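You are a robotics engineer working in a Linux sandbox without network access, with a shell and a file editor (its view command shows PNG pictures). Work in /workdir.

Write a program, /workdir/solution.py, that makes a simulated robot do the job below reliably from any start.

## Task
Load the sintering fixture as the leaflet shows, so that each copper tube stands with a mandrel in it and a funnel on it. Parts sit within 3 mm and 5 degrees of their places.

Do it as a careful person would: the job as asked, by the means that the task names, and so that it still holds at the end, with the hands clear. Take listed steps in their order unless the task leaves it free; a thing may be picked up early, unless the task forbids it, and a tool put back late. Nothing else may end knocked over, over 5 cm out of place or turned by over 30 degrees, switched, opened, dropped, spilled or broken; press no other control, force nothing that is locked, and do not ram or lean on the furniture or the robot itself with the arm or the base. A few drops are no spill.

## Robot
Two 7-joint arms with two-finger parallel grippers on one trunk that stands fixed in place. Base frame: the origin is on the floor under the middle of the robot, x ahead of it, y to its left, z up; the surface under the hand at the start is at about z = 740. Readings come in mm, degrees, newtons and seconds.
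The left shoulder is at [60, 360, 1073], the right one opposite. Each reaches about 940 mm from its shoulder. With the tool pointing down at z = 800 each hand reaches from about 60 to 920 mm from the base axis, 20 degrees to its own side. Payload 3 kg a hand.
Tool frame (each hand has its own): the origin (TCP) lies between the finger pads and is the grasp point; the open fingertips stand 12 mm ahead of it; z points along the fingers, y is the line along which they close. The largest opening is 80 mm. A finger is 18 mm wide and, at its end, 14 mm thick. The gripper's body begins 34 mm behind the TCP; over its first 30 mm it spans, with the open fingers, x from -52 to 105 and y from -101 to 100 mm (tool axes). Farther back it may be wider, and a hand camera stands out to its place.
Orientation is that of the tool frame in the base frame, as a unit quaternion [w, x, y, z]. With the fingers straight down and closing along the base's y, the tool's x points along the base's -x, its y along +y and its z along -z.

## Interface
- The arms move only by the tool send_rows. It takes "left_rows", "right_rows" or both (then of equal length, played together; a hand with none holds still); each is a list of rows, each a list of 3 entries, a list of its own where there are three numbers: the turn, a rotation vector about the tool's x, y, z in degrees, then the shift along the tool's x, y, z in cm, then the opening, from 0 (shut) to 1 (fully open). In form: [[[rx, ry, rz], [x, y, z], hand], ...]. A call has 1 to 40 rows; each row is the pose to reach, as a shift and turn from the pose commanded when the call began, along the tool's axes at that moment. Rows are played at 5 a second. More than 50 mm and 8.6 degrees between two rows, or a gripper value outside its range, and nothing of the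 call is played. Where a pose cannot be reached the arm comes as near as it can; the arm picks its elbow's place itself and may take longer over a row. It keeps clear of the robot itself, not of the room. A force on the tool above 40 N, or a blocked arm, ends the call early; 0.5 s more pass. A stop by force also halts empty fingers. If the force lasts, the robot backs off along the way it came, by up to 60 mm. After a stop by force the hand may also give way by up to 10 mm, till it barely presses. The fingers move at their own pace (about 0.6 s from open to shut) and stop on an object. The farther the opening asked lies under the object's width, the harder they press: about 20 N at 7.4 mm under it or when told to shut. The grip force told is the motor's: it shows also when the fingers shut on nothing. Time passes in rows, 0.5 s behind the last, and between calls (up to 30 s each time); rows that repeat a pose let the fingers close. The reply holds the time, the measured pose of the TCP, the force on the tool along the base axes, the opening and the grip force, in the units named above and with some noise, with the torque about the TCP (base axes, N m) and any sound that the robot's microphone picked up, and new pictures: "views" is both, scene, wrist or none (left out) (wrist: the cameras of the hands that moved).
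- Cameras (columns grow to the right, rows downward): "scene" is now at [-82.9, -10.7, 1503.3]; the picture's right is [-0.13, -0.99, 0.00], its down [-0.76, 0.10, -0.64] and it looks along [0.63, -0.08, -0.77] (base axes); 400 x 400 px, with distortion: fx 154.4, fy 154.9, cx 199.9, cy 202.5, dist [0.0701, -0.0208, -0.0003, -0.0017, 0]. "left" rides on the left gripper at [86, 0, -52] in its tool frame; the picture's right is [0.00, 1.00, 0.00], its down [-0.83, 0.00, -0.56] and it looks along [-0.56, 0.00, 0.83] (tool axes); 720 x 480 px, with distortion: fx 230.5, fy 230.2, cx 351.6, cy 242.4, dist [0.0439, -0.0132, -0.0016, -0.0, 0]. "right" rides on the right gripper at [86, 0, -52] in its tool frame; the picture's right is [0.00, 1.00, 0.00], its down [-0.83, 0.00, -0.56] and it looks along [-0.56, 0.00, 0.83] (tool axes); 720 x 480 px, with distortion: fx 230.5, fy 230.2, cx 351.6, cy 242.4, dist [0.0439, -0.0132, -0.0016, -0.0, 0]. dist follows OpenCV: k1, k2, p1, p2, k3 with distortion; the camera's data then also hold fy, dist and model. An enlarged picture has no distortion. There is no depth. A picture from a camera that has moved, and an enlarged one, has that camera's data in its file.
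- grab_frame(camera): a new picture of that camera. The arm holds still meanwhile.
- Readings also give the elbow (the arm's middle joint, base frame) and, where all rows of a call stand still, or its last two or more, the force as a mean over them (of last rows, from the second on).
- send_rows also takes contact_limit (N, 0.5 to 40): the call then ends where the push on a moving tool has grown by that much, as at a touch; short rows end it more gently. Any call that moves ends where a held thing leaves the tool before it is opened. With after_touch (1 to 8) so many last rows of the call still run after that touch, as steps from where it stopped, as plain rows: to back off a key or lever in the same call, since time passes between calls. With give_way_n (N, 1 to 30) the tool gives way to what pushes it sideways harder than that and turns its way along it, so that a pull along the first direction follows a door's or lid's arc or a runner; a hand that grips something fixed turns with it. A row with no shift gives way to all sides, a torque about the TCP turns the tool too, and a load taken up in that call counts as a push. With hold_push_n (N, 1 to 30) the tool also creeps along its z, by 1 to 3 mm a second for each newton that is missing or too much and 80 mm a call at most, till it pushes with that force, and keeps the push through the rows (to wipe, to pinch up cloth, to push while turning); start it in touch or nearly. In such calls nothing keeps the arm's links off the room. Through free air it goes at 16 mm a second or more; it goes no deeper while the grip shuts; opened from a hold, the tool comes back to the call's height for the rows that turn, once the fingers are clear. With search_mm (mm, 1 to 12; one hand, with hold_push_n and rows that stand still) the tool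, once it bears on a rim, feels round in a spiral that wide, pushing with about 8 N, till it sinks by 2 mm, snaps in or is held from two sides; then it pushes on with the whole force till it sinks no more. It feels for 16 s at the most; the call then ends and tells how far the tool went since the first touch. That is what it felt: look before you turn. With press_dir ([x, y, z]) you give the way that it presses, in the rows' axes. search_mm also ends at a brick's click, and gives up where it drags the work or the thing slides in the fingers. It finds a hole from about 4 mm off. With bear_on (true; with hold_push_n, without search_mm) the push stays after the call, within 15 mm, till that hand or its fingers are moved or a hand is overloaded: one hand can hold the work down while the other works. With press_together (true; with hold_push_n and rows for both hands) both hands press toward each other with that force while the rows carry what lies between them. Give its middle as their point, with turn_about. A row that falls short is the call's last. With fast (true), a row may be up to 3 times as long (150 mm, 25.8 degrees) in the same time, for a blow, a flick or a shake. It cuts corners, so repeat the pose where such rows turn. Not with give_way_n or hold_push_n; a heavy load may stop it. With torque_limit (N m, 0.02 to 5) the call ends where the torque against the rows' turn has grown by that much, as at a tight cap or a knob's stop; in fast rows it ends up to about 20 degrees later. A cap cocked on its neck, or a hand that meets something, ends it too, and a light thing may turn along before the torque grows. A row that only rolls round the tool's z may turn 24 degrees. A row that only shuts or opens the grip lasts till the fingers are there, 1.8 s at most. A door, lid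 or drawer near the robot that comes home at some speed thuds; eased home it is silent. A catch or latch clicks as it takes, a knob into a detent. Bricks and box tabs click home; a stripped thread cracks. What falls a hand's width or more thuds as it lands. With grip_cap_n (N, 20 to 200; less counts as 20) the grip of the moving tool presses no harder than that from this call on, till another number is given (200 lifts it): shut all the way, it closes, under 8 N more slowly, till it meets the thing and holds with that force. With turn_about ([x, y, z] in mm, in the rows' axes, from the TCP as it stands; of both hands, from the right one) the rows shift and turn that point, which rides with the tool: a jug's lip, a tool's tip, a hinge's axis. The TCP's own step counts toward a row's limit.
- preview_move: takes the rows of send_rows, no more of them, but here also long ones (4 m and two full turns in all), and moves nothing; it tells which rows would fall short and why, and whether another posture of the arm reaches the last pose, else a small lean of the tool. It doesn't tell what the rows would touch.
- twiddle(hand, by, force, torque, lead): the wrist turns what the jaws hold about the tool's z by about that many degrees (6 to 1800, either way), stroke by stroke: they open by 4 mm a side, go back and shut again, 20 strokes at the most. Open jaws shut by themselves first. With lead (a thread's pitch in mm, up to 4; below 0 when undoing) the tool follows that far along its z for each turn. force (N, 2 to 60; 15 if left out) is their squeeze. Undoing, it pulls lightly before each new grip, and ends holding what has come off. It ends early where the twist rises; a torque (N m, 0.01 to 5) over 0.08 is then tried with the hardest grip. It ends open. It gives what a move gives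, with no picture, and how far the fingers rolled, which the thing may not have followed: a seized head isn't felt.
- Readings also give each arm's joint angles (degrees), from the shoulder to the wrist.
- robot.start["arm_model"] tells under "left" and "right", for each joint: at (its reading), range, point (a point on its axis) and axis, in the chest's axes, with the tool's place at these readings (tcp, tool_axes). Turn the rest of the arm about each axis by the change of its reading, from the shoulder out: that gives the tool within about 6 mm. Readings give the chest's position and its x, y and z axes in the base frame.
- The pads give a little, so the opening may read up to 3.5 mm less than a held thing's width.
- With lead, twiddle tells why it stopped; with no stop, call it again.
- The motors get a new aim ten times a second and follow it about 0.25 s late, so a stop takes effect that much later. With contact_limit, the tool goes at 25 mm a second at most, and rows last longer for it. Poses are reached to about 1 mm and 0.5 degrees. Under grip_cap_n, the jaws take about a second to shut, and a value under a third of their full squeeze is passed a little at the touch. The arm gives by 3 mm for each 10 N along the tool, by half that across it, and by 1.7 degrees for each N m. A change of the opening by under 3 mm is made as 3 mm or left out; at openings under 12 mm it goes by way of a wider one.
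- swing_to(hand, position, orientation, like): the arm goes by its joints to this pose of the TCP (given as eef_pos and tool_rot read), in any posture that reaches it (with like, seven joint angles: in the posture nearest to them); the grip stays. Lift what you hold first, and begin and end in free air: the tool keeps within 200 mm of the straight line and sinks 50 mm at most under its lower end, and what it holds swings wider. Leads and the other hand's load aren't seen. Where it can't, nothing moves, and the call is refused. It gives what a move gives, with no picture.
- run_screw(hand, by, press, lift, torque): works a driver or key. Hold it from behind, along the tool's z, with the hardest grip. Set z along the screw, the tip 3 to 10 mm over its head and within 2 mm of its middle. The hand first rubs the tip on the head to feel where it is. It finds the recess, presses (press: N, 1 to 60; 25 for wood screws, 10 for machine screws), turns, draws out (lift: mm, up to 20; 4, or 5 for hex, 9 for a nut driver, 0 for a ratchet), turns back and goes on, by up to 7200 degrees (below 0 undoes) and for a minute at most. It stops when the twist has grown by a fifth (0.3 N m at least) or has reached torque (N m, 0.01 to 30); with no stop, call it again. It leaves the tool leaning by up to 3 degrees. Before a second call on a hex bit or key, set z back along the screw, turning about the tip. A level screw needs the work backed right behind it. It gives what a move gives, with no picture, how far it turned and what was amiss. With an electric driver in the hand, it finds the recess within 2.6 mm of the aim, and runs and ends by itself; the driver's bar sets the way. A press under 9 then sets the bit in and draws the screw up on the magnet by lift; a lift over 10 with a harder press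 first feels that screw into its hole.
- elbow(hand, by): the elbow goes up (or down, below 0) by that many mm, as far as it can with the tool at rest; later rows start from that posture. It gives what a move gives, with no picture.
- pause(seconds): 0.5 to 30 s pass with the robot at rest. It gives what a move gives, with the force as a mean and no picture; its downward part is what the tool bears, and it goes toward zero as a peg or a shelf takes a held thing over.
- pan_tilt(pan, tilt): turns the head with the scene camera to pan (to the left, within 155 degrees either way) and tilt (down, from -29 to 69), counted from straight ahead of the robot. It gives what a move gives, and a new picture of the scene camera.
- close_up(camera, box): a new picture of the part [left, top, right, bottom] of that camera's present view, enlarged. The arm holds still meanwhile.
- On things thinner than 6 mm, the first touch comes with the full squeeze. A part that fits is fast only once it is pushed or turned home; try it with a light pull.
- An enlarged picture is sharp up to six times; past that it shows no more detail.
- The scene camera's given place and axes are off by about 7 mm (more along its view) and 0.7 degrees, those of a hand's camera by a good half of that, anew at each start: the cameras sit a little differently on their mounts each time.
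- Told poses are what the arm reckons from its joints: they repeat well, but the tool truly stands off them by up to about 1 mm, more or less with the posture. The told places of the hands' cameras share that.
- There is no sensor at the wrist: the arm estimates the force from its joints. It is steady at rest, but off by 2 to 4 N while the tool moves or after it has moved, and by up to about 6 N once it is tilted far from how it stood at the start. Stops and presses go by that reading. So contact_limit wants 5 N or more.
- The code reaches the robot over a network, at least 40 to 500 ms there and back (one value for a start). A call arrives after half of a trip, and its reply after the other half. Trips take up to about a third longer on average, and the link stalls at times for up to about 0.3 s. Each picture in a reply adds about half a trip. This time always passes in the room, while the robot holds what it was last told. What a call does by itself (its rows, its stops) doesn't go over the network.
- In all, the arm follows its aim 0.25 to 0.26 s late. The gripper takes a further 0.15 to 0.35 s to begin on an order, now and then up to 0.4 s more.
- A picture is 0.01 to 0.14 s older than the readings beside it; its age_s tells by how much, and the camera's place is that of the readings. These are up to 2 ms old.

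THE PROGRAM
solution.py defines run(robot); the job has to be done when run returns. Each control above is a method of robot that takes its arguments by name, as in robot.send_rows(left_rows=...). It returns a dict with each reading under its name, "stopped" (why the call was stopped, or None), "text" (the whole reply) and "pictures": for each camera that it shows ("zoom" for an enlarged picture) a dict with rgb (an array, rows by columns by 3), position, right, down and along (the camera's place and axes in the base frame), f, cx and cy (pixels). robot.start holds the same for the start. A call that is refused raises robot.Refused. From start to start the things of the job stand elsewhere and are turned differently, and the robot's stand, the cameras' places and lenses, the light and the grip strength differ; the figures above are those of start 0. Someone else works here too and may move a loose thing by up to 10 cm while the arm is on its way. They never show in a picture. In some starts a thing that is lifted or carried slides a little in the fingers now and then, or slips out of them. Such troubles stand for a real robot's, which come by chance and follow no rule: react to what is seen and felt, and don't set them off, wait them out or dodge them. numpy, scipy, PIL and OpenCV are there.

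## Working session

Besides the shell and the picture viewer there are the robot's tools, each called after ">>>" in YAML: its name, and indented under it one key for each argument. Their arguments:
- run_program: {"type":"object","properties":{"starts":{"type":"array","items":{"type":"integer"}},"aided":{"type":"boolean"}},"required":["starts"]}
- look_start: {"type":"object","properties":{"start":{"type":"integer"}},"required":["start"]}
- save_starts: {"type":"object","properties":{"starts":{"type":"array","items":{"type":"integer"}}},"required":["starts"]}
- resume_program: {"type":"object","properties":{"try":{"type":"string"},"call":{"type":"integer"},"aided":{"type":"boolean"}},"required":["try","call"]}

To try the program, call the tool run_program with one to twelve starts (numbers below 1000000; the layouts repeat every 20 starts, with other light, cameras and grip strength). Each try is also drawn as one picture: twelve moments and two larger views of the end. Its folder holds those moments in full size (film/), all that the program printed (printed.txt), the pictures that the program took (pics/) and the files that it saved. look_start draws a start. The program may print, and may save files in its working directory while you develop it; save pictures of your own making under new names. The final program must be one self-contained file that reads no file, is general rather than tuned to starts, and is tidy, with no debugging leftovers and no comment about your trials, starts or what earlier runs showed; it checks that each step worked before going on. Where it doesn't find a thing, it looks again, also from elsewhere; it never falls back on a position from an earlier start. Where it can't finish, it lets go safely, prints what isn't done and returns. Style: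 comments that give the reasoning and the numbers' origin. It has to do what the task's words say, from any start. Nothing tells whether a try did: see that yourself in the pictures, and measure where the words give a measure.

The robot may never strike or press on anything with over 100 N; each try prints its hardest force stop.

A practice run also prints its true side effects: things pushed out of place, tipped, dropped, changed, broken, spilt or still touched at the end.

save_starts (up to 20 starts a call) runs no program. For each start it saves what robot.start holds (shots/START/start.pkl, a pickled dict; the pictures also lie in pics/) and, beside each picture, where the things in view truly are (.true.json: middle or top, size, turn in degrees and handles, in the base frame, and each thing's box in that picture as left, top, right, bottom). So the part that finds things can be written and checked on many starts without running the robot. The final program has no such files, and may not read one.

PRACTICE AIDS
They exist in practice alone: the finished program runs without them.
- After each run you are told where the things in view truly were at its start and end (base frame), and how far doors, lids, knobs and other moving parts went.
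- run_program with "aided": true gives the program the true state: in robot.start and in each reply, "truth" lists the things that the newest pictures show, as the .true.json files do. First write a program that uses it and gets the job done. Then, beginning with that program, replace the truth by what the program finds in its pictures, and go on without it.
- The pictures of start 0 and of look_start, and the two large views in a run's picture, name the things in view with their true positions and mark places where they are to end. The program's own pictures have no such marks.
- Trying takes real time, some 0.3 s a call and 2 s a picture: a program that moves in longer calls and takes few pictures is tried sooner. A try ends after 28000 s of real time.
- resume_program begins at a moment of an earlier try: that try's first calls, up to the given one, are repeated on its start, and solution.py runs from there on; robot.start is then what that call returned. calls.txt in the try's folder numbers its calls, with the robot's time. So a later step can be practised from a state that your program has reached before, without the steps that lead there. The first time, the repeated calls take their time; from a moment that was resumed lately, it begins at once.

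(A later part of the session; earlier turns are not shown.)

```bash
cd /workdir && ls && cat build.sh && wc -l src/*.py && cat src/a_geometry.py
```

```text
base2.py
base_dev.py
build.sh
core.py
dev.py
fit0.py
fit1.py
pics
runs
sheet.py
shots
solution.py
src
start0
t1.py
v.png
v2.png
x.pkl
#!/bin/sh
cd /workdir; cat src/[a-z]_*.py > core.py
  191 src/a_geometry.py
  254 src/b_vision.py
   96 src/c_survey.py
  129 src/d_arm.py
  670 total
"""Load the sintering fixture as its leaflet shows.

Order of the leaflet: two ceramic posts into the base's outer holes, the guide bar
onto the posts, three tubes through the bar, a mandrel into each tube, a funnel onto
each tube.

Everything is found by laying the outline of a known shape on the edges in the hand
cameras' pictures. The clamped base is the target that calibrates those cameras. Each
part is measured where it stands, again in the fingers, and once more in its seat.

Lengths are mm, angles degrees, forces N. A shape's frame has its origin in the middle
of its underside, z up and x along its length.
"""
import itertools

import cv2
import numpy as np
from scipy.ndimage import map_coordinates
from scipy.optimize import least_squares
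from scipy.spatial.transform import Rotation

TABLE = 740.0
UP = np.array([0.0, 0.0, 1.0])


# ------------------------------------------------------------------ geometry

def turn(vector):
    return Rotation.from_rotvec(vector, degrees=True).as_matrix()


def turn_of(matrix):
    return Rotation.from_matrix(matrix).as_rotvec(degrees=True)


def unit(v):
    return v / np.maximum(np.linalg.norm(v, axis=-1, keepdims=True), 1e-9)


def length(v):
    return float(np.linalg.norm(v))


def wrap(angle, period=360.0):
    return (angle + period / 2) % period - period / 2


def bearing(v):
    return float(np.degrees(np.arctan2(v[1], v[0])))


def grid(*axes):
    return np.stack(np.meshgrid(*axes, indexing="ij"), -1).reshape(-1, len(axes))


def spaced(low, high, step):
    return np.linspace(low, high, int(np.ceil(abs(high - low) / step)) + 1)


class Pose:
    """A frame: origin p, and axes as the columns of R."""

    def __init__(self, p=(0, 0, 0), R=np.eye(3)):
        self.p, self.R = np.array(p, float), np.array(R, float)

    def __matmul__(self, other):
        return Pose(self.out(other.p), self.R @ other.R)

    def out(self, points):
        return np.asarray(points, float) @ self.R.T + self.p

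    def into(self, points):
        return (np.asarray(points, float) - self.p) @ self.R

    def inverse(self):
        return Pose(-self.p @ self.R, self.R.T)

    def moved(self, shift):
        return Pose(self.p + shift, self.R)

    def nudged(self, by, about):
        """Shifted by by[:3] and turned by by[3:], both in the frame `about`."""
        return about @ Pose(by[:3], turn(by[3:])) @ about.inverse() @ self

    @property
    def yaw(self):
        return bearing(self.R[:, 0])

    @property
    def tilt(self):
        return float(np.degrees(np.arccos(np.clip(self.R[2, 2], -1, 1))))


def upright(p, yaw=0.0):
    return Pose(p, turn([0, 0, yaw]))


# ------------------------------------------------------------------ shapes
# outline(eye) gives the edges seen from `eye` (own frame) as points, their tangents
# and their weights; `skin` is a cloud of surface points for clearance checks.

class Block:
    """A box with a row of chamfered holes, given as (x, radius)."""

    def __init__(self, size, holes=(), chamfer=1.7):
        self.size, self.holes, self.chamfer = np.array(size, float), holes, chamfer
        self.height = self.size[2]
        a, b, h = self.size / [2, 2, 1]
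        cloud = grid(spaced(-a, a, 7), spaced(-b, b, 7), spaced(0, h, 8))
        self.skin = cloud[(abs(cloud[:, 0]) == a) | (abs(cloud[:, 1]) == b) | (cloud[:, 2] == h)]

    def outline(self, eye):
        half, points, tangents = self.size / 2, [], []
        for across, sign in itertools.product((0, 1), (-1, 1)):
            along = np.eye(3)[1 - across]
            run = spaced(2 - half[1 - across], half[1 - across] - 2, 3 if across else 2)
            foot = run[:, None] * along + sign * half[across] * np.eye(3)[across]
            # A side that is seen clearly adds its lower edge, thinly: shadow blurs it.
            edges = [foot + self.height * UP]
            if sign * eye[across] - half[across] > 0.15 * eye[2]:
                edges.append(foot[::3])
            points += edges
            tangents += [np.tile(along, (len(edge), 1)) for edge in edges]
        angle = np.linspace(0, 2 * np.pi, 16, endpoint=False)
        ring = np.c_[np.cos(angle), np.sin(angle), 0 * angle]
        for x, radius in self.holes:
            points.append(radius * ring + [x, 0, self.height - self.chamfer])
            tangents.append(np.cross(UP, ring))
        points = np.vstack(points)
        return points, np.vstack(tangents), np.ones(len(points))


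class Turned:
    """A solid of revolution; the profile (z, radius) runs up its outside."""

    def __init__(self, profile, mouth=None):
        outside = np.array(profile, float)
        self.height, self.radius = outside[-1, 0], outside[:, 1].max()
        self.outside = outside
        top = [(self.height, 0)] if mouth is None else [(self.height, mouth), (self.height - 1, mouth)]
        self.profile = np.vstack([(0, 0), outside, top])
        z, angle = grid(spaced(0, self.height, 5),
                        np.linspace(0, 2 * np.pi, int(self.radius) + 5, endpoint=False)).T
        r = self.radius_at(z)
        self.skin = np.c_[r * np.cos(angle), r * np.sin(angle), z]

    def radius_at(self, z):
        return np.interp(z, *self.outside.T, left=0, right=0)

    def outline(self, eye):
        far, towards = np.hypot(eye[0], eye[1]), np.arctan2(eye[1], eye[0])
        steps = np.diff(self.profile, axis=0)
        normals = unit(np.c_[-steps[:, 1], steps[:, 0]])
        rows = []
        # Flanks: the two lines on each cone along which the sight grazes it.
        for (z0, r0), (dz, dr) in zip(self.profile, steps):
            cosine = (r0 + dr / dz * (eye[2] - z0)) / max(far, 1e-6) if dz > 2 else 1
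            if abs(cosine) < 1:
                share = spaced(0.1, 0.9, 2 / dz)
                for angle in towards + np.arccos(cosine) * np.array([-1, 1]):
                    out = np.array([np.cos(angle), np.sin(angle), 0])
                    run = dr * out + dz * UP
                    rows += [[*(r0 * out + z0 * UP + s * run), *unit(run), 1] for s in share]
        # Rims: where a face in sight meets one out of sight, or makes a sharp corner.
        # They alone tell how far the part is along its axis, so they count double.
        for k in range(1, len(steps)):
            z, r = self.profile[k]
            angle = np.linspace(0, 2 * np.pi, int(24 + 2 * r), endpoint=False)
            out = np.c_[np.cos(angle), np.sin(angle), 0 * angle]
            facing = [n[0] * (eye[2] - z) + n[1] * (out @ eye - r) > 0 for n in normals[k - 1:k + 1]]
            sharp = normals[k - 1] @ normals[k] < 0.6
            keep = (facing[0] != facing[1]) | (sharp & facing[0] & facing[1])
            rows += [[*(r * o + z * UP), *np.cross(UP, o), 2] for o in out[keep]]
        rows = np.array(rows)
        sight = rows[:, None, :3] + unit(eye - rows[:, :3])[:, None] * np.arange(1.5, 70, 1.5)[:, None]
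        hidden = (np.hypot(sight[..., 0], sight[..., 1]) < self.radius_at(sight[..., 2]) - 0.25).any(1)
        rows = rows[~hidden]
        return rows[:, :3], rows[:, 3:6], rows[:, 6]


# Sizes of the kit, measured from enlarged side and top views of each piece.
POST_X, TUBE_X = (-95.0, 95.0), (-48.0, 0.0, 48.0)
BASE = Block((236, 70, 28), [(x, 5.15) for x in POST_X] + [(x, 6.2) for x in TUBE_X])
BAR = Block((220, 36, 12), [(x, 4.6) for x in POST_X] + [(x, 6.7) for x in TUBE_X])
CLAMP = Block((26, 22, 40))
SHORT_STAND, LONG_STAND = Block((88, 56, 30)), Block((132, 56, 30))
POST = Turned([(0, 4), (1, 5), (18, 5), (18, 9), (63, 9), (63, 4), (77, 4), (81, 2)])
TUBE = Turned([(0, 4.2), (8, 6), (110, 6)], mouth=4.8)
MANDREL = Turned([(0, 1.7), (3.5, 3.5), (131.5, 3.5), (135, 1.7)])
FUNNEL = Turned([(0, 12), (34, 12), (40.5, 17), (50, 17)], mouth=14.5)
```

```bash
cd /workdir && cat src/b_vision.py
```

```text
# ------------------------------------------------------------------ pictures

# The hand camera in the tool frame, as the robot's description gives it; its axes are
# the picture's right, its down and the line of sight.
MOUNT = Pose((86, 0, -52), Rotation.from_matrix(
    [[0, -0.8268, -0.5625], [1, 0, 0], [0, -0.5625, 0.8268]]).as_matrix())


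def finger_boxes(gap):
    """Both fingers as boxes (low corner, high corner) in the tool frame: the 18 x 14 mm
    ends, and the shanks, which step outward in two stages."""
    boxes = []
    for inner, outer, wide, back, front in ((0, 14, 9, -11, 12), (3, 20, 10, -21, -11), (7, 27, 11, -36, -21)):
        boxes.append(((-wide, gap / 2 + inner, back), (wide, gap / 2 + outer, front)))
        boxes.append(((-wide, -gap / 2 - outer, back), (wide, -gap / 2 - inner, front)))
    return np.array(boxes, float)


def told_camera(picture):
    axes = np.column_stack([picture[k] for k in ("right", "down", "along")])
    return Pose(picture["position"], Rotation.from_matrix(axes).as_matrix())


def pixels(lens, local):
    """Pixels of points given in the camera's frame (OpenCV's lens model)."""
    depth = np.maximum(local[..., 2], 1e-3)
    x, y = local[..., 0] / depth, local[..., 1] / depth
    if "dist" in lens:
        k1, k2, p1, p2, _ = lens["dist"]
        r2 = np.minimum(x * x + y * y, 3.5)  # the polynomial folds back outside the picture
        gain = 1 + k1 * r2 + k2 * r2 * r2
        x, y = (x * gain + 2 * p1 * x * y + p2 * (r2 + 2 * x * x),
                y * gain + 2 * p2 * x * y + p1 * (r2 + 2 * y * y))
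    return np.stack([lens["f"] * x + lens["cx"], lens.get("fy", lens["f"]) * y + lens["cy"]], -1)


def tones(rgb):
    """Brightness, blue against red and green against both, on a log scale, so that
    light and colour cast only shift them. The +12 keeps the grain in the darks down."""
    r, g, b = np.moveaxis(np.log(np.asarray(rgb, np.float32) + 12), -1, 0)
    return np.stack([(r + g + b) / 3, b - r, g - (r + b) / 2], -1)


def slopes(image, blur):
    smooth = cv2.GaussianBlur(image, (0, 0), blur)
    return [cv2.Sobel(smooth, cv2.CV_32F, dx, 1 - dx, ksize=3) / 8 for dx in (1, 0)]


def edge_field(du, dv, floor):
    """Edge direction as (cos, sin) of twice its normal's angle, times a strength that
    saturates at 1 above `floor`. Clutter averages to nothing against an outline, and a
    faint true edge counts almost as much as a bold false one."""
    uu, vv, uv = (du * du).sum(-1), (dv * dv).sum(-1), (du * dv).sum(-1)
    return np.stack([uu - vv, 2 * uv], -1) / (uu + vv + floor ** 2)[..., None]


def sample(image, uv):
    return np.stack([map_coordinates(image[..., c], [uv[..., 1], uv[..., 0]], order=1, mode="nearest")
                     for c in range(image.shape[2])], -1)


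class View:
    """One picture of a hand's camera, with where the tool stood for it."""

    FAINT = 0.008  # slope of a tone, per pixel, at which an edge stands out from the grain

    def __init__(self, picture, arm):
        self.lens, self.arm, self.gap = picture, arm, arm.gap
        self.tool = told_camera(picture) @ MOUNT.inverse()
        self.tones = tones(picture["rgb"])
        self.du, self.dv = slopes(self.tones, 1.0)
        self.field = edge_field(self.du, self.dv, self.FAINT)

    @property
    def camera(self):
        return self.tool @ self.arm.mount

    def project(self, points):
        return pixels(self.lens, self.camera.into(points))

    def scale(self, point):
        """Pixels per mm at a point."""
        return self.lens["f"] / max(self.camera.into(point)[2], 30.0)

    def sees(self, points):
        """Which points are in the picture and not behind the gripper."""
        local = self.camera.into(points)
        uv = pixels(self.lens, local)
        rows, columns = self.tones.shape[:2]
        seen = ((local[:, 2] > 20) & (uv > 3).all(1) & (uv < [columns - 4, rows - 4]).all(1)
                & (local[:, 1] < 0.82 * local[:, 2]))  # the gripper's body fills the lower margin
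        eye = self.arm.mount.p
        near = np.flatnonzero(seen & (local[:, 1] > 0.2 * local[:, 2]))  # the fingers' part of the picture
        rays = self.tool.into(points[near]) - eye
        for box in finger_boxes(self.gap + 1):
            cuts = (box[:, None] - eye) / np.where(abs(rays) < 1e-9, 1e-9, rays)
            enter, leave = cuts.min(0).max(1), cuts.max(0).min(1)
            seen[near[(enter < leave) & (enter < 1)]] = False
        return seen

    def colours(self, points):
        """Tones at those of the points that are seen, relative to the table's."""
        points = points[self.sees(points)]
        return sample(self.tones, self.project(points)) - self.arm.table_tone


# ------------------------------------------------------------------ fitting a shape

class Trace:
    """The part of a shape's outline that one view should show."""

    def __init__(self, view, shape, pose, above):
        points, tangents, weights = shape.outline(pose.into(view.camera.p))
        world = pose.out(points)
        keep = world[:, 2] > above
        self.whole = weights[keep].sum()
        keep &= view.sees(world)
        self.view, self.points, self.weights = view, points[keep], weights[keep]
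        self.uv = view.project(world[keep])
        along = unit(view.project(pose.out(self.points + 0.1 * tangents[keep])) - self.uv)
        self.normals = np.c_[along[:, 1], -along[:, 0]]
        self.doubled = np.c_[self.normals[:, 0] ** 2 - self.normals[:, 1] ** 2, 2 * self.normals.prod(1)]

    def snap(self, window):
        """Finds the edge next to each point, at most `window` pixels off, to a fraction
        of a pixel. `agree` (0 to 1) tells how clear it is and how well it runs along."""
        offsets = np.arange(-window, window + 0.1, 0.5)
        line = self.uv[:, None] + offsets[:, None] * self.normals[:, None]
        n = self.normals[:, None]
        slope = np.linalg.norm(sample(self.view.du, line) * n[..., :1] + sample(self.view.dv, line) * n[..., 1:], axis=-1)
        left, middle, right = slope[:, :-2], slope[:, 1:-1], slope[:, 2:]
        peaks = (middle >= left) & (middle > right)
        merit = peaks * np.sqrt(middle) * np.exp(-(offsets[1:-1] / window) ** 2)
        best = np.arange(len(slope)), merit.argmax(1)
        a, b, c = left[best], middle[best], right[best]
        self.offsets = offsets[1:-1][best[1]] + np.clip(0.25 * (a - c) / np.minimum(a - 2 * b + c, -1e-9), -0.3, 0.3)
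        self.found = self.uv + self.offsets[:, None] * self.normals
        self.agree = peaks[best] * np.clip((sample(self.view.field, self.found) * self.doubled).sum(1), 0, 1)
        return self

    def misfit(self, pose):
        return ((self.view.project(pose.out(self.points)) - self.found) * self.normals).sum(1)


class Fit:
    """A fitted pose. `support` is the share of the visible outline that lies on edges."""

    def __init__(self, pose, traces, penalty=0.0):
        self.pose, self.traces = pose, traces
        weights = np.concatenate([t.weights for t in traces])
        hits = np.concatenate([t.agree * np.exp(-(t.offsets / 1.5) ** 2) for t in traces])
        self.seen = weights.sum() / max(sum(t.whole for t in traces), 1)
        self.support = float(hits @ weights / weights.sum()) if self.seen > 0.15 else 0.0
        self.merit = self.support - penalty


def search(views, shape, pose, about, spans, above, keep):
    """The best few nudges on a grid that reaches `spans` to either side."""
    traces = [Trace(view, shape, pose, above) for view in views]
    traces = [t for t in traces if len(t.points)]
    if not traces or not any(spans):
        return [np.zeros(6)]
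    # A grid step moves the outline by about `step` pixels; the edges are blurred to match.
    main = max(traces, key=lambda t: t.view.scale(pose.p))
    rates = np.array([np.percentile(np.linalg.norm(
        main.view.project(pose.nudged(e, about).out(main.points)) - main.uv, axis=1), 90) for e in np.eye(6)])
    step = 2.5
    while np.prod(2 * np.ceil(np.array(spans) * rates / step) + 1) > 15000:
        step *= 1.15
    counts = np.ceil(np.array(spans) * rates / step).astype(int)
    nudges = grid(*[np.linspace(-s, s, 2 * n + 1) for s, n in zip(spans, counts)])
    turns = turn(nudges[:, 3:]).astype(np.float32)
    score = np.zeros(len(nudges))
    for t in traces:
        field = cv2.GaussianBlur(t.view.field, (0, 0), 0.5 * step)
        field[[0, -1]], field[:, [0, -1]] = 0, 0
        some = slice(None, None, len(t.points) // 150 + 1)
        frame = t.view.camera.inverse() @ about
        local = about.into(pose.out(t.points[some])).astype(np.float32)
        local = (local @ turns.transpose(0, 2, 1) + nudges[:, None, :3]) @ frame.R.T + frame.p
        uv = np.clip(np.rint(pixels(t.view.lens, local)), 0, np.array(field.shape[1::-1]) - 1).astype(int)
        score += np.einsum("npk,pk->n", field[uv[..., 1], uv[..., 0]], t.doubled[some] * t.weights[some, None]) * some.step
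    best = []
    while len(best) < keep and score.max() > -np.inf:
        best.append(nudges[score.argmax()])
        score[(abs(nudges - best[-1]) * rates < 2.5 * step).all(1)] = -np.inf
    return best


def fit(views, shape, pose, spans, spread, about=None, above=-np.inf, keep=4):
    """Fits a shape near `pose`. Its six freedoms are shifts along and turns about the
    axes of `about`; `spans` is how far to search in each, and `spread` the standard
    deviation expected of each (0 holds it still). Edges under z = `above` are left out."""
    about = about or pose
    spread = np.array(spread, float)
    free = np.flatnonzero(spread)
    fits = []
    for nudge in search(views, shape, pose, about, spans, above, keep):
        nudge = nudge.copy()
        for window in (7, 5, 3, 3):
            now = pose.nudged(nudge, about)
            traces = [Trace(view, shape, now, above).snap(window) for view in views]
            errors = np.concatenate([t.misfit(now) for t in traces])
            rates = np.array([np.concatenate([t.misfit(pose.nudged(nudge + 0.05 * e, about)) for t in traces])
                              for e in np.eye(6)[free]]).T
            rates = (rates - errors[:, None]) / 0.05
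            # Neighbouring edge points err alike, so each is trusted to 1.5 pixels only.
            trust = np.concatenate([t.agree * t.weights for t in traces]) / 1.5 ** 2
            change = np.zeros(len(free))
            for _ in range(5):
                w = trust / (1 + ((errors + rates @ change) / (0.25 * window)) ** 2)
                change = -np.linalg.solve(rates.T * w @ rates + np.diag(spread[free] ** -2.0),
                                          rates.T @ (w * errors) + nudge[free] / spread[free] ** 2)
            nudge[free] += change
        now = pose.nudged(nudge, about)
        fits.append(Fit(now, [Trace(view, shape, now, above).snap(3) for view in views],
                        0.004 * np.sum((nudge[free] / spread[free]) ** 2)))
    return max(fits, key=lambda f: f.merit)


def fit_flat(views, shape, pose, shift, swing):
    """Fits a thing that stands on the table or on the base."""
    spin = swing if isinstance(shape, Block) else 0
    return fit(views, shape, pose, (shift, shift, 0, 0, 0, spin), (shift, shift, 0.3, 0, 0, spin))


def calibrate(arm, views, base):
    """Corrects the camera's mount (told to some 4 mm and 0.4 degrees) from views of the
    clamped base under several turns of the tool; returns the base's pose."""
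    traces = []
    for view in views:
        found = fit([view], BASE, base, (14, 14, 0, 0, 0, 2.5), (9, 9, 4, 0.7, 0.7, 2))
        if found.support > 0.5:
            traces += found.traces
    if len(traces) < 4:
        return None
    spread = np.array([4, 4, 4, 0.5, 0.5, 0.5, 20, 20, 1, 5])

    def apply(x):
        arm.mount = MOUNT.nudged(x[:6], MOUNT)
        return upright([*(base.p[:2] + x[6:8]), TABLE + x[8]], base.yaw + x[9])

    def residuals(x):
        pose = apply(x)
        errors = np.concatenate([t.misfit(pose) * np.sqrt(t.agree) for t in traces])
        return np.r_[np.arcsinh(errors / 0.4) * 0.4, x / spread]

    x = least_squares(residuals, np.zeros(10)).x
    for _ in range(2):
        traces = [Trace(t.view, BASE, apply(x), -np.inf).snap(3) for t in traces]
        x = least_squares(residuals, x).x
    return apply(x)
```

```bash
cd /workdir && cat src/c_survey.py && cat src/d_arm.py && cat dev.py
```

```text
# ------------------------------------------------------------------ finding things on the table

class Plan:
    """The table as seen from straight above, redrawn from wide views at a chosen height.
    What lies at that height falls on the same cells in all views; the rest smears."""

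    CELL = 2.0
    XS, YS = np.arange(220, 1080, CELL), np.arange(-720, 620, CELL)

    def __init__(self, views):
        self.views, self.xy = views, grid(self.XS, self.YS)
        self.shape = (len(self.XS), len(self.YS))

    def layers(self, z):
        """For each view: its tones relative to the table's, and its weight in each cell."""
        points = np.c_[self.xy, np.full(len(self.xy), z)]
        for view in self.views:
            uv = np.clip(view.project(points), -9, 9999).astype(np.float32).reshape(*self.shape, 2)
            seen = cv2.erode(view.sees(points).reshape(self.shape).astype(np.uint8), np.ones((5, 5)))
            nearness = (400 / np.linalg.norm(points - view.camera.p, axis=1)).reshape(self.shape) ** 3
            yield (cv2.remap(view.tones, uv, None, cv2.INTER_LINEAR) - view.arm.table_tone.astype(np.float32),
                   (seen * nearness)[..., None])

    def mean(self, z, feature):
        total, weights = 0, 0.02
        for image, weight in self.layers(z):
            total, weights = total + feature(image) * weight, weights + weight
        return (total / weights).astype(np.float32)

    def peaks(self, score, count, apart):
        """The highest cells, as (row, column), at least `apart` mm from each other."""
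        score, cells = score.copy(), []
        for _ in range(count):
            cells.append(np.unravel_index(score.argmax(), score.shape))
            cv2.circle(score, (int(cells[-1][1]), int(cells[-1][0])), int(apart / self.CELL), -9, -1)
        return cells

    def place(self, cell):
        return np.array([self.XS[cell[0]], self.YS[cell[1]], TABLE])

    def rectangles(self, size, z, colour, count):
        """Likely poses of a top face: edges all round it, and the right colour inside it
        but not beside it."""
        maps = self.mean(z, lambda image: np.dstack([edge_field(*slopes(image, 0.7), 0.02), colour(image)]))
        cosine, sine, tint = cv2.split(maps)
        a, b = size[0] / 2, size[1] / 2
        reach = int((np.hypot(a, b) + 14) / self.CELL)
        offsets = grid(*[np.arange(-reach, reach + 1) * self.CELL] * 2)
        best, yaws = np.full(self.shape, -9, np.float32), np.zeros(self.shape)

        def correlate(image, kernel):
            return cv2.filter2D(image, -1, kernel.reshape(2 * reach + 1, -1).astype(np.float32), borderType=cv2.BORDER_CONSTANT)

        for yaw in np.arange(0, 180, 180 / round(a / 2)):
            u, v = abs(offsets @ turn([0, 0, yaw])[:2, :2]).T
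            sides = np.exp(-((v - b) / 2.5) ** 2) * (u < a)
            ends = np.exp(-((u - a) / 2.5) ** 2) * (v < b)
            edges = 0.6 * sides / sides.sum() - 0.4 * ends / ends.sum()
            inside = (u < a - 2) & (v < b - 2)
            beside = (u < a + 12) & (v < b + 12) & ((u > a + 3) | (v > b + 3))
            score = (correlate(cosine, edges * np.cos(np.radians(2 * yaw)))
                     - correlate(sine, edges * np.sin(np.radians(2 * yaw)))
                     + 0.5 * correlate(tint, inside / inside.sum() - beside / beside.sum()))
            yaws[score > best] = yaw
            best = np.maximum(best, score)
        return [(upright(self.place(cell), yaws[cell]), float(best[cell])) for cell in self.peaks(best, count, b)]


# Colour classes, from 0 to 1, of tones relative to the table's.

def ramp(value, low, high):
    return np.clip((value - low) / (high - low), 0, 1)


def black(tone):
    return ramp(tone[..., 0], -0.25, -0.6)


def steel(tone):
    return ramp(tone[..., 1], 0.02, 0.11) * ramp(tone[..., 1], 0.6, 0.4) * ramp(tone[..., 0], -0.8, -0.5)


def blue(tone):
    return ramp(tone[..., 1], 0.4, 0.7)


def copper(tone):
    return ramp(tone[..., 1], -0.25, -0.5)


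def table_tone(view):
    """The table fills most of the picture under the camera, so its tone is the median."""
    points = grid(np.arange(480, 760, 8.0), view.camera.p[1] * 0.5 + np.arange(-240, 240, 8.0), [TABLE])
    return np.median(sample(view.tones, view.project(points[view.sees(points)])), axis=0)


# ------------------------------------------------------------------ the arms

class Stance(Pose):
    """A tool pose with the fingers closing level. At yaw 0 and pitch 0 they point down
    and the camera is on the robot's side; pitch leans the gripper over to the camera's
    side. Yaw isn't wrapped, so that moves turn the wrist the way its range allows."""

    def __init__(self, p, yaw, pitch=0.0):
        super().__init__(p, turn([0, 0, yaw]) @ turn([0, 180 - pitch, 0]))
        self.heading, self.pitch = float(yaw), float(pitch)

    def at(self, p):
        return Stance(p, self.heading, self.pitch)

    def moved(self, shift):
        return self.at(self.p + shift)

    def level(self, z):
        return self.at([*self.p[:2], z])

    def towards(self, other, share):
        return Stance(self.p + share * (other.p - self.p), self.heading + share * (other.heading - self.heading),
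                      self.pitch + share * (other.pitch - self.pitch))


class Arm:
    """One arm with its gripper and camera. Its world is that of its camera's told places,
    which agree with each other best; the TCP's readings lie a mm or two off them."""

    def __init__(self, robot, name):
        self.robot, self.name = robot, name
        self.side = 1 if name == "left" else -1
        self.shoulder = np.array([60.0, 360.0 * self.side, 1073.0])
        self.mount, self.table_tone = MOUNT, np.zeros(3)
        self.lens = robot.start["pictures"][name]
        self.aim = told_camera(self.lens) @ MOUNT.inverse()  # the commanded pose
        self.offset = self.aim.p - robot.start[name + "_eef_pos"]
        self.note(robot.start)
        self.opening = self.gap
        yaw = self.unwrapped(bearing(self.aim.R[:, 1]) - 90, self.aim.p)
        self.stance = Stance(self.aim.p, yaw, np.degrees(np.arctan2(-self.aim.R[2, 0], -self.aim.R[2, 2])))

    def note(self, reply):
        w, *xyz = reply[self.name + "_tool_rot"]
        self.tool = Pose(reply[self.name + "_eef_pos"] + self.offset, Rotation.from_quat([*xyz, w]).as_matrix())
        self.force = np.array(reply[self.name + "_wrist_force"])
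        self.gap = float(reply[self.name + "_finger_gap"])

    def unwrapped(self, yaw, p):
        """The last joint's range (-209 to 119) is lopsided by 45 degrees about the
        direction in which the arm reaches."""
        middle = bearing(p - self.shoulder) - 45 * self.side
        return middle + wrap(yaw - middle)

    def strain(self, stance):
        """Under 0 where the pose is comfortably in reach, over 1 where it isn't reached.
        By the arm model the wrist's centre lies 207 mm up the tool's axis and 88 mm beside
        it, and the stretched arm holds it 719 mm from the shoulder."""
        v = stance.into(self.shoulder) + [0, 0, 207]
        span = np.hypot(v[2], np.hypot(v[0], v[1]) - 88)
        roll = stance.heading - bearing(stance.p - self.shoulder) + 45 * self.side
        bend = np.degrees(np.arcsin(np.clip(unit(stance.p - self.shoulder)[:2] @ -stance.R[:2, 2], -1, 1)))
        return max((span - 660) / 45, (260 - span) / 60, (abs(roll) - 125) / 27, (bend - 30) / 20)

    def play(self, poses, **options):
        rows = [[turn_of(self.aim.R.T @ pose.R).tolist(), (self.aim.into(pose.p) / 10).tolist(), self.opening / 80]
                for pose in poses]
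        reply = self.robot.send_rows(**{self.name + "_rows": rows}, **options)
        self.note(reply)
        return reply["stopped"]

    def go(self, *stances, pace=45.0, touch=None):
        """Moves through the stances on straight lines, `pace` mm a row, and tells whether
        it arrived. With `touch` it goes gently and stops at that force.

        Each call lands with a fresh error of about 0.4 mm and 0.2 degrees, so rows are
        reckoned from the commanded pose; chasing the reading would add two such errors."""
        path, last = [], self.stance.at(self.aim.p)
        askew = turn_of(last.R.T @ self.aim.R)
        for stance in stances:
            angle = np.hypot(stance.heading - last.heading, stance.pitch - last.pitch) + length(askew)
            count = int(np.ceil(max(length(stance.p - last.p) / pace, angle / 8.0, 1e-6)))
            for share in np.arange(1, count + 1) / count:
                step = last.towards(stance, share)
                path.append((step, step @ Pose(R=turn((1 - share) * askew))))
            last, askew = stance, np.zeros(3)
        path.append(path[-1])  # a row at rest, so that a picture taken next is sharp and true
        for first in range(0, len(path), 40):
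            part = path[first:first + 40]
            stopped = self.play([pose for _, pose in part], **({"contact_limit": touch} if touch else {}))
            if stopped:
                # The command now lies on the way, as far along as the tool got.
                way = [(self.stance, self.aim)] + part
                self.stance, near = min(way, key=lambda w: length(w[1].p - self.tool.p) + length(turn_of(w[1].R.T @ self.tool.R)))
                along = unit(part[-1][1].p - self.aim.p) if touch else None
                shift = self.tool.p - near.p
                self.aim = near.moved(shift if along is None else along * (shift @ along))
                self.stance = self.stance.at(self.aim.p)
                return False
            self.stance, self.aim = part[-1]
        error = self.tool.p - self.aim.p
        if length(error) > 4 or length(turn_of(self.aim.R.T @ self.tool.R)) > 2:
            return False
        if not touch:
            self.aim = self.aim.moved(0.15 * error)  # takes out, slowly, what stops have left over
        return True

    def grip(self, opening):
        self.opening = float(np.clip(opening, 0, 80))
        self.play([self.aim] * 2)
        return self.gap

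    def look(self, points=None, most=4.0):
        """A picture: the whole frame, or enlarged (`most` times at most) round the points."""
        if points is None:
            picture = self.robot.grab_frame(camera=self.name)["pictures"][self.name]
        else:
            frame = np.array(self.lens["rgb"].shape[1::-1], float)
            uv = np.clip(pixels(self.lens, (self.tool @ self.mount).into(points)), 0, frame)
            size = frame * min(1, max(1 / most, *(1.15 * np.ptp(uv, axis=0) / frame)))
            corner = np.clip((uv.min(0) + uv.max(0) - size) / 2, 0, frame - size)
            box = [int(v) for v in (*corner, *(corner + size))]
            picture = self.robot.close_up(camera=self.name, box=box)["pictures"]["zoom"]
        view = View(picture, self)
        drift = 0.3 * (view.tool.p - self.tool.p)
        self.offset, self.aim, self.tool = self.offset + drift, self.aim.moved(drift), self.tool.moved(drift)
        return view

import json,pickle,cv2,numpy as np,glob,os
def start(s): return pickle.load(open(f'/workdir/shots/{s}/start.pkl','rb'))
def truth(s):
    out={}
    for c in('scene','left','right'):
        for t in json.load(open(f'/workdir/shots/{s}/pics/000_{c}.true.json'))['things']:
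            out[(t['name'],tuple(t['centre']))]=t
    return list(out.values())
def load(path):
    path=path.replace('.png','').replace('.json','')
    p=json.load(open(path+'.json'))
    for k in('position','right','down','along','dist'):
        if k in p: p[k]=np.array(p[k],float)
    p['rgb']=cv2.imread(path+'.png')[:,:,::-1].copy()
    return p
def proj(p,P):
    d=np.asarray(P,float)-p['position']; z=d@p['along']; x=d@p['right']/z; y=d@p['down']/z
    if 'dist' in p:
        k1,k2,p1,p2,k3=p['dist']; r2=x*x+y*y; g=1+k1*r2+k2*r2*r2
        x,y=x*g+2*p1*x*y+p2*(r2+2*x*x),y*g+p1*(r2+2*y*y)+2*p2*x*y
        x=np.where((r2<3.6)&(z>0),x,1e3)
    return np.stack([p['f']*x+p['cx'],p.get('fy',p['f'])*y+p['cy']],-1)
def ortho(p,z,x0,x1,y0,y1,res):
    X,Y=np.meshgrid(np.arange(x1,x0,-res),np.arange(y1,y0,-res),indexing='ij')
    uv=proj(p,np.stack([X,Y,np.full_like(X,z)],-1)).astype(np.float32)
    return cv2.remap(p['rgb'],uv[...,0],uv[...,1],cv2.INTER_LINEAR)
```

```bash
cd /workdir && tail -n 90 solution.py && cat fit0.py && cat fit1.py && cat t1.py && ls runs && ls runs/008_start2 runs/007_start0 | head -40
```

```text
        bend = np.degrees(np.arcsin(np.clip(unit(stance.p - self.shoulder)[:2] @ -stance.R[:2, 2], -1, 1)))
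        return max((span - 660) / 45, (260 - span) / 60, (abs(roll) - 125) / 27, (bend - 30) / 20)

    def play(self, poses, **options):
        rows = [[turn_of(self.aim.R.T @ pose.R).tolist(), (self.aim.into(pose.p) / 10).tolist(), self.opening / 80]
                for pose in poses]
        reply = self.robot.send_rows(**{self.name + "_rows": rows}, **options)
        self.note(reply)
        return reply["stopped"]

    def go(self, *stances, pace=45.0, touch=None):
        """Moves through the stances on straight lines, `pace` mm a row, and tells whether
        it arrived. With `touch` it goes gently and stops at that force.

        Each call lands with a fresh error of about 0.4 mm and 0.2 degrees, so rows are
        reckoned from the commanded pose; chasing the reading would add two such errors."""
        path, last = [], self.stance.at(self.aim.p)
        askew = turn_of(last.R.T @ self.aim.R)
        for stance in stances:
            angle = np.hypot(stance.heading - last.heading, stance.pitch - last.pitch) + length(askew)
            count = int(np.ceil(max(length(stance.p - last.p) / pace, angle / 8.0, 1e-6)))
            for share in np.arange(1, count + 1) / count:
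                step = last.towards(stance, share)
                path.append((step, step @ Pose(R=turn((1 - share) * askew))))
            last, askew = stance, np.zeros(3)
        path.append(path[-1])  # a row at rest, so that a picture taken next is sharp and true
        for first in range(0, len(path), 40):
            part = path[first:first + 40]
            stopped = self.play([pose for _, pose in part], **({"contact_limit": touch} if touch else {}))
            if stopped:
                # The command now lies on the way, as far along as the tool got.
                way = [(self.stance, self.aim)] + part
                self.stance, near = min(way, key=lambda w: length(w[1].p - self.tool.p) + length(turn_of(w[1].R.T @ self.tool.R)))
                along = unit(part[-1][1].p - self.aim.p) if touch else None
                shift = self.tool.p - near.p
                self.aim = near.moved(shift if along is None else along * (shift @ along))
                self.stance = self.stance.at(self.aim.p)
                return False
            self.stance, self.aim = part[-1]
        error = self.tool.p - self.aim.p
        if length(error) > 4 or length(turn_of(self.aim.R.T @ self.tool.R)) > 2:
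            return False
        if not touch:
            self.aim = self.aim.moved(0.15 * error)  # takes out, slowly, what stops have left over
        return True

    def grip(self, opening):
        self.opening = float(np.clip(opening, 0, 80))
        self.play([self.aim] * 2)
        return self.gap

    def look(self, points=None, most=4.0):
        """A picture: the whole frame, or enlarged (`most` times at most) round the points."""
        if points is None:
            picture = self.robot.grab_frame(camera=self.name)["pictures"][self.name]
        else:
            frame = np.array(self.lens["rgb"].shape[1::-1], float)
            uv = np.clip(pixels(self.lens, (self.tool @ self.mount).into(points)), 0, frame)
            size = frame * min(1, max(1 / most, *(1.15 * np.ptp(uv, axis=0) / frame)))
            corner = np.clip((uv.min(0) + uv.max(0) - size) / 2, 0, frame - size)
            box = [int(v) for v in (*corner, *(corner + size))]
            picture = self.robot.close_up(camera=self.name, box=box)["pictures"]["zoom"]
        view = View(picture, self)
        drift = 0.3 * (view.tool.p - self.tool.p)
        self.offset, self.aim, self.tool = self.offset + drift, self.aim.moved(drift), self.tool.moved(drift)
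        return view

import pickle
def run(robot):
    arms=[Arm(robot,h) for h in('left','right')]; log=[]
    def keep(v,tag): log.append((v.arm.name,tag,v.gap,v.lens,v.arm.tool.p-v.arm.offset)); return v
    wide=[]
    for a in arms:
        print(a.name,a.stance.heading,a.stance.pitch,a.go(a.stance.level(max(1090,a.stance.p[2])),Stance([470,230*a.side-25,1090],0)))
    for a in arms:
        v=keep(a.look(),'wide'); a.table_tone=table_tone(v); wide.append(v)
    c=Plan(wide).rectangles(BASE.size,768,black,6)
    fits=[max((fit_flat([v],BASE,p,12,4) for v in wide),key=lambda f:f.support) for p,s in c]
    base=max(fits,key=lambda f:f.support).pose; print([round(f.support,2) for f in fits],base.p,base.yaw)
    box=base.out(grid([-130,130],[-45,45],[0,30]))
    for a in arms: keep(a.look(box),'cal')
    arms[1].go(Stance([340,-500,1090],0))
    for a in arms:
        d=base.p-a.shoulder; d[2]=0; yaw=bearing(d); c=base.p-unit(d)*max(100,length(d)-640); c[2]=960
        for dy,pitch,dz in((0,20,0),(55*a.side,0,0),(0,-22,0),(-75*a.side,0,0),(-20*a.side,0,70)):
            s=Stance(c+dz*UP,yaw+dy,pitch); ok=a.go(s); print(a.name,round(a.strain(s),2),ok,np.round(a.tool.p-s.p,1))
            keep(a.look(box),'cal')
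            if dy: keep(a.look(),'wide')
        a.go(Stance([480,330*a.side-25,1090],0)); keep(a.look(),'wide'); a.grip(0); keep(a.look(a.tool.out(grid([0],[-30,30],[-20,20]))),'fingers'); a.go(Stance([340,500*a.side,1090],0))
    pickle.dump(log,open('log.pkl','wb'))
from dev import *
from scipy.spatial.transform import Rotation as Rot
from scipy.optimize import least_squares
from scipy.ndimage import map_coordinates, gaussian_filter1d
L=pickle.load(open('/workdir/runs/004_start0/log.pkl','rb'))
def corr(p,c):
    q=dict(p); A=np.stack([p['right'],p['down'],p['along']],1); A=Rot.from_matrix(A).as_matrix()
    q['position']=p['position']+A@c[:3]; A=A@Rot.from_rotvec(c[3:6],degrees=True).as_matrix()
    q['right'],q['down'],q['along']=A.T; return q
if __name__=='__main__':
    ims=[]
    for i in (5,6,7,21,22,23):
        ims.append(ortho(L[i],770,560,680,-170,120,0.4)[:,:,::-1])
    cv2.imwrite('v.png',np.vstack([np.hstack([ims[r],ims[r+3]]) for r in range(3)]))
from fit0 import *
def edges(p,uv,n,reach,pol,log=False):
    g=p.setdefault('g',cv2.GaussianBlur(p['rgb'].astype(np.float32).mean(2),(0,0),.8))
    if log: g=np.log(g+6)*40
    s=np.arange(-reach,reach+.01,.5); t=np.stack([-n[:,1],n[:,0]],1)
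    prof=0
    for a in(-1.5,0,1.5):
        q=uv[:,None]+s[None,:,None]*n[:,None]+a*t[:,None]
        prof=prof+map_coordinates(g,[q[...,1],q[...,0]],order=1,mode='nearest')/3
    d=np.gradient(prof,axis=1)*2; d=np.where(pol[:,None]==0,abs(d),d*pol[:,None])
    k=np.clip(d.argmax(1),1,len(s)-2); i=np.arange(len(k)); a,b,c=d[i,k-1],d[i,k],d[i,k+1]
    off=s[k]+.5*np.clip(.5*(a-c)/np.minimum(a-2*b+c,-1e-6),-1,1)
    return off,b
names='cx cy cz rx ry rz x y z yaw L W a b ra rb dz zb'.split()
x0=np.array([0,0,0,0,0,0,615,-48,770,0,234,70,47.5,94,6,5,2,740.])
def model(x,cam):
    X,Y,Z,yaw,Ln,W,a,b,ra,rb,dz,zb=x[6:]
    P=[];N=[];pol=[];kind=[]
    t=np.linspace(-.47,.47,40)
    for sx in(-1,1):
        see=(cam[0]-615)*sx>35
        for z,k in ([(zb,1)] if see else [(Z,0)]):
            P+=[np.c_[np.full(40,sx*W/2),t*Ln,np.full(40,z)]]; N+=[np.tile([0,1,0],(40,1))]; pol+=[np.tile([sx,0,0],(40,1))]; kind+=[k]*40
        if see: P+=[np.c_[np.full(40,sx*W/2),t*Ln,np.full(40,Z)]]; N+=[np.tile([0,1,0],(40,1))]; pol+=[np.tile([-sx,0,0],(40,1))]; kind+=[2]*40
    t=np.r_[np.linspace(-.47,-.3,6),np.linspace(.3,.47,6)]
    for sy in(-1,1):
        if (cam[1]+48)*sy<105:
            P+=[np.c_[t*W,np.full(12,sy*Ln/2),np.full(12,Z)]]; N+=[np.tile([1,0,0],(12,1))]; pol+=[np.tile([0,sy,0],(12,1))]; kind+=[0]*12
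    an=np.linspace(0,2*np.pi,24,endpoint=False); c,s=np.cos(an),np.sin(an)
    for y,r in[(-b,rb),(-a,ra),(0,ra),(a,ra),(b,rb)]:
        P+=[np.c_[r*c,y+r*s,np.full(24,Z-dz)]]; N+=[np.c_[-s,c,0*c]]; pol+=[np.c_[c,s,0*c]]; kind+=[3]*24
    R=Rot.from_euler('z',yaw,degrees=True).as_matrix()
    return np.vstack(P)@R.T+[X,Y,0],np.vstack(N)@R.T,np.vstack(pol)@R.T,np.array(kind)
def run(V,x,reaches,free=None,perview=False):
    for reach in reaches:
        obs=[]
        for p in V:
            q=corr(p,x); P,T,O,kind=model(x,p['position']); uv=proj(q,P); t=proj(q,P+.1*T)-uv; t/=np.linalg.norm(t,axis=1)[:,None]
            n=np.c_[t[:,1],-t[:,0]]; n*=np.sign(((proj(q,P+.1*O)-uv)*n).sum(1))[:,None]
            off,st=edges(p,uv,n,reach,np.ones(len(n)),True)
            ok=(uv[:,0]>10)&(uv[:,0]<710)&(uv[:,1]>10)&(uv[:,1]<470)&(st>2)
            obs.append((ok,uv+off[:,None]*n,n,kind))
        def res(x,split=False):
            r=[((proj(corr(p,x),model(x,p['position'])[0])-e)*n).sum(1)[ok] for p,(ok,e,n,k) in zip(V,obs)]
            return r if split else np.concatenate(r)
        s=least_squares(lambda x:np.r_[res(x),(x-x0)*.02],x,loss='soft_l1' if reach>5 else 'cauchy',f_scale=max(.7,reach/8)); x=s.x
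        print(reach,dict(zip(names,np.round(x,2).tolist())),np.median(abs(res(x))))
    return x,res(x,True),obs
if __name__=='__main__':
    V=[p for p in L if p['tag']=='fix']
    x,r,obs=run(V,x0,[25,14,8,4,3])
    for p,rr,o in zip(V,r,obs): print(np.round(p['position']),[np.round(np.median(rr[o[3][o[0]]==k]),2) for k in range(4)],np.round(np.median(abs(rr)),2))
    pickle.dump(x,open('x.pkl','wb'))
import time,dev
from core import *
np.set_printoptions(precision=1,suppress=True,linewidth=200)
class A:
    def __init__(s): s.mount=MOUNT; s.gap=80
for s in range(20):
    st=dev.start(s); V=[View(st['pictures'][h],A()) for h in('left','right')]
    for v in V: v.arm.table_tone=table_tone(v) if (s!=7 or v is V[1]) else np.array([5.1,-.25,0])
    t=time.time(); c=Plan(V).rectangles(BASE.size,768,black,3); t1=time.time()
    print(s,[(p.p[:2],round(p.yaw),round(sc,2)) for p,sc in c],round(t1-t,1),end=' ')
    for v in V:
        f=fit_flat([v],BASE,c[0][0],12,4); print(f.pose.p,round(f.pose.yaw,1),round(f.support,2),end=' ')
    print(round(time.time()-t1,1))
002_start0
003_start0
004_start0
005_start0
006_start0
007_start0
008_start1
008_start10
008_start12
008_start13
008_start14
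008_start2
008_start3
008_start6
008_start7
008_start9
runs/007_start0:
calls.txt
film
film.png
log.pkl
pics
printed.txt
solution.py

runs/008_start2:
calls.txt
film
film.png
log.pkl
pics
printed.txt
solution.py
```

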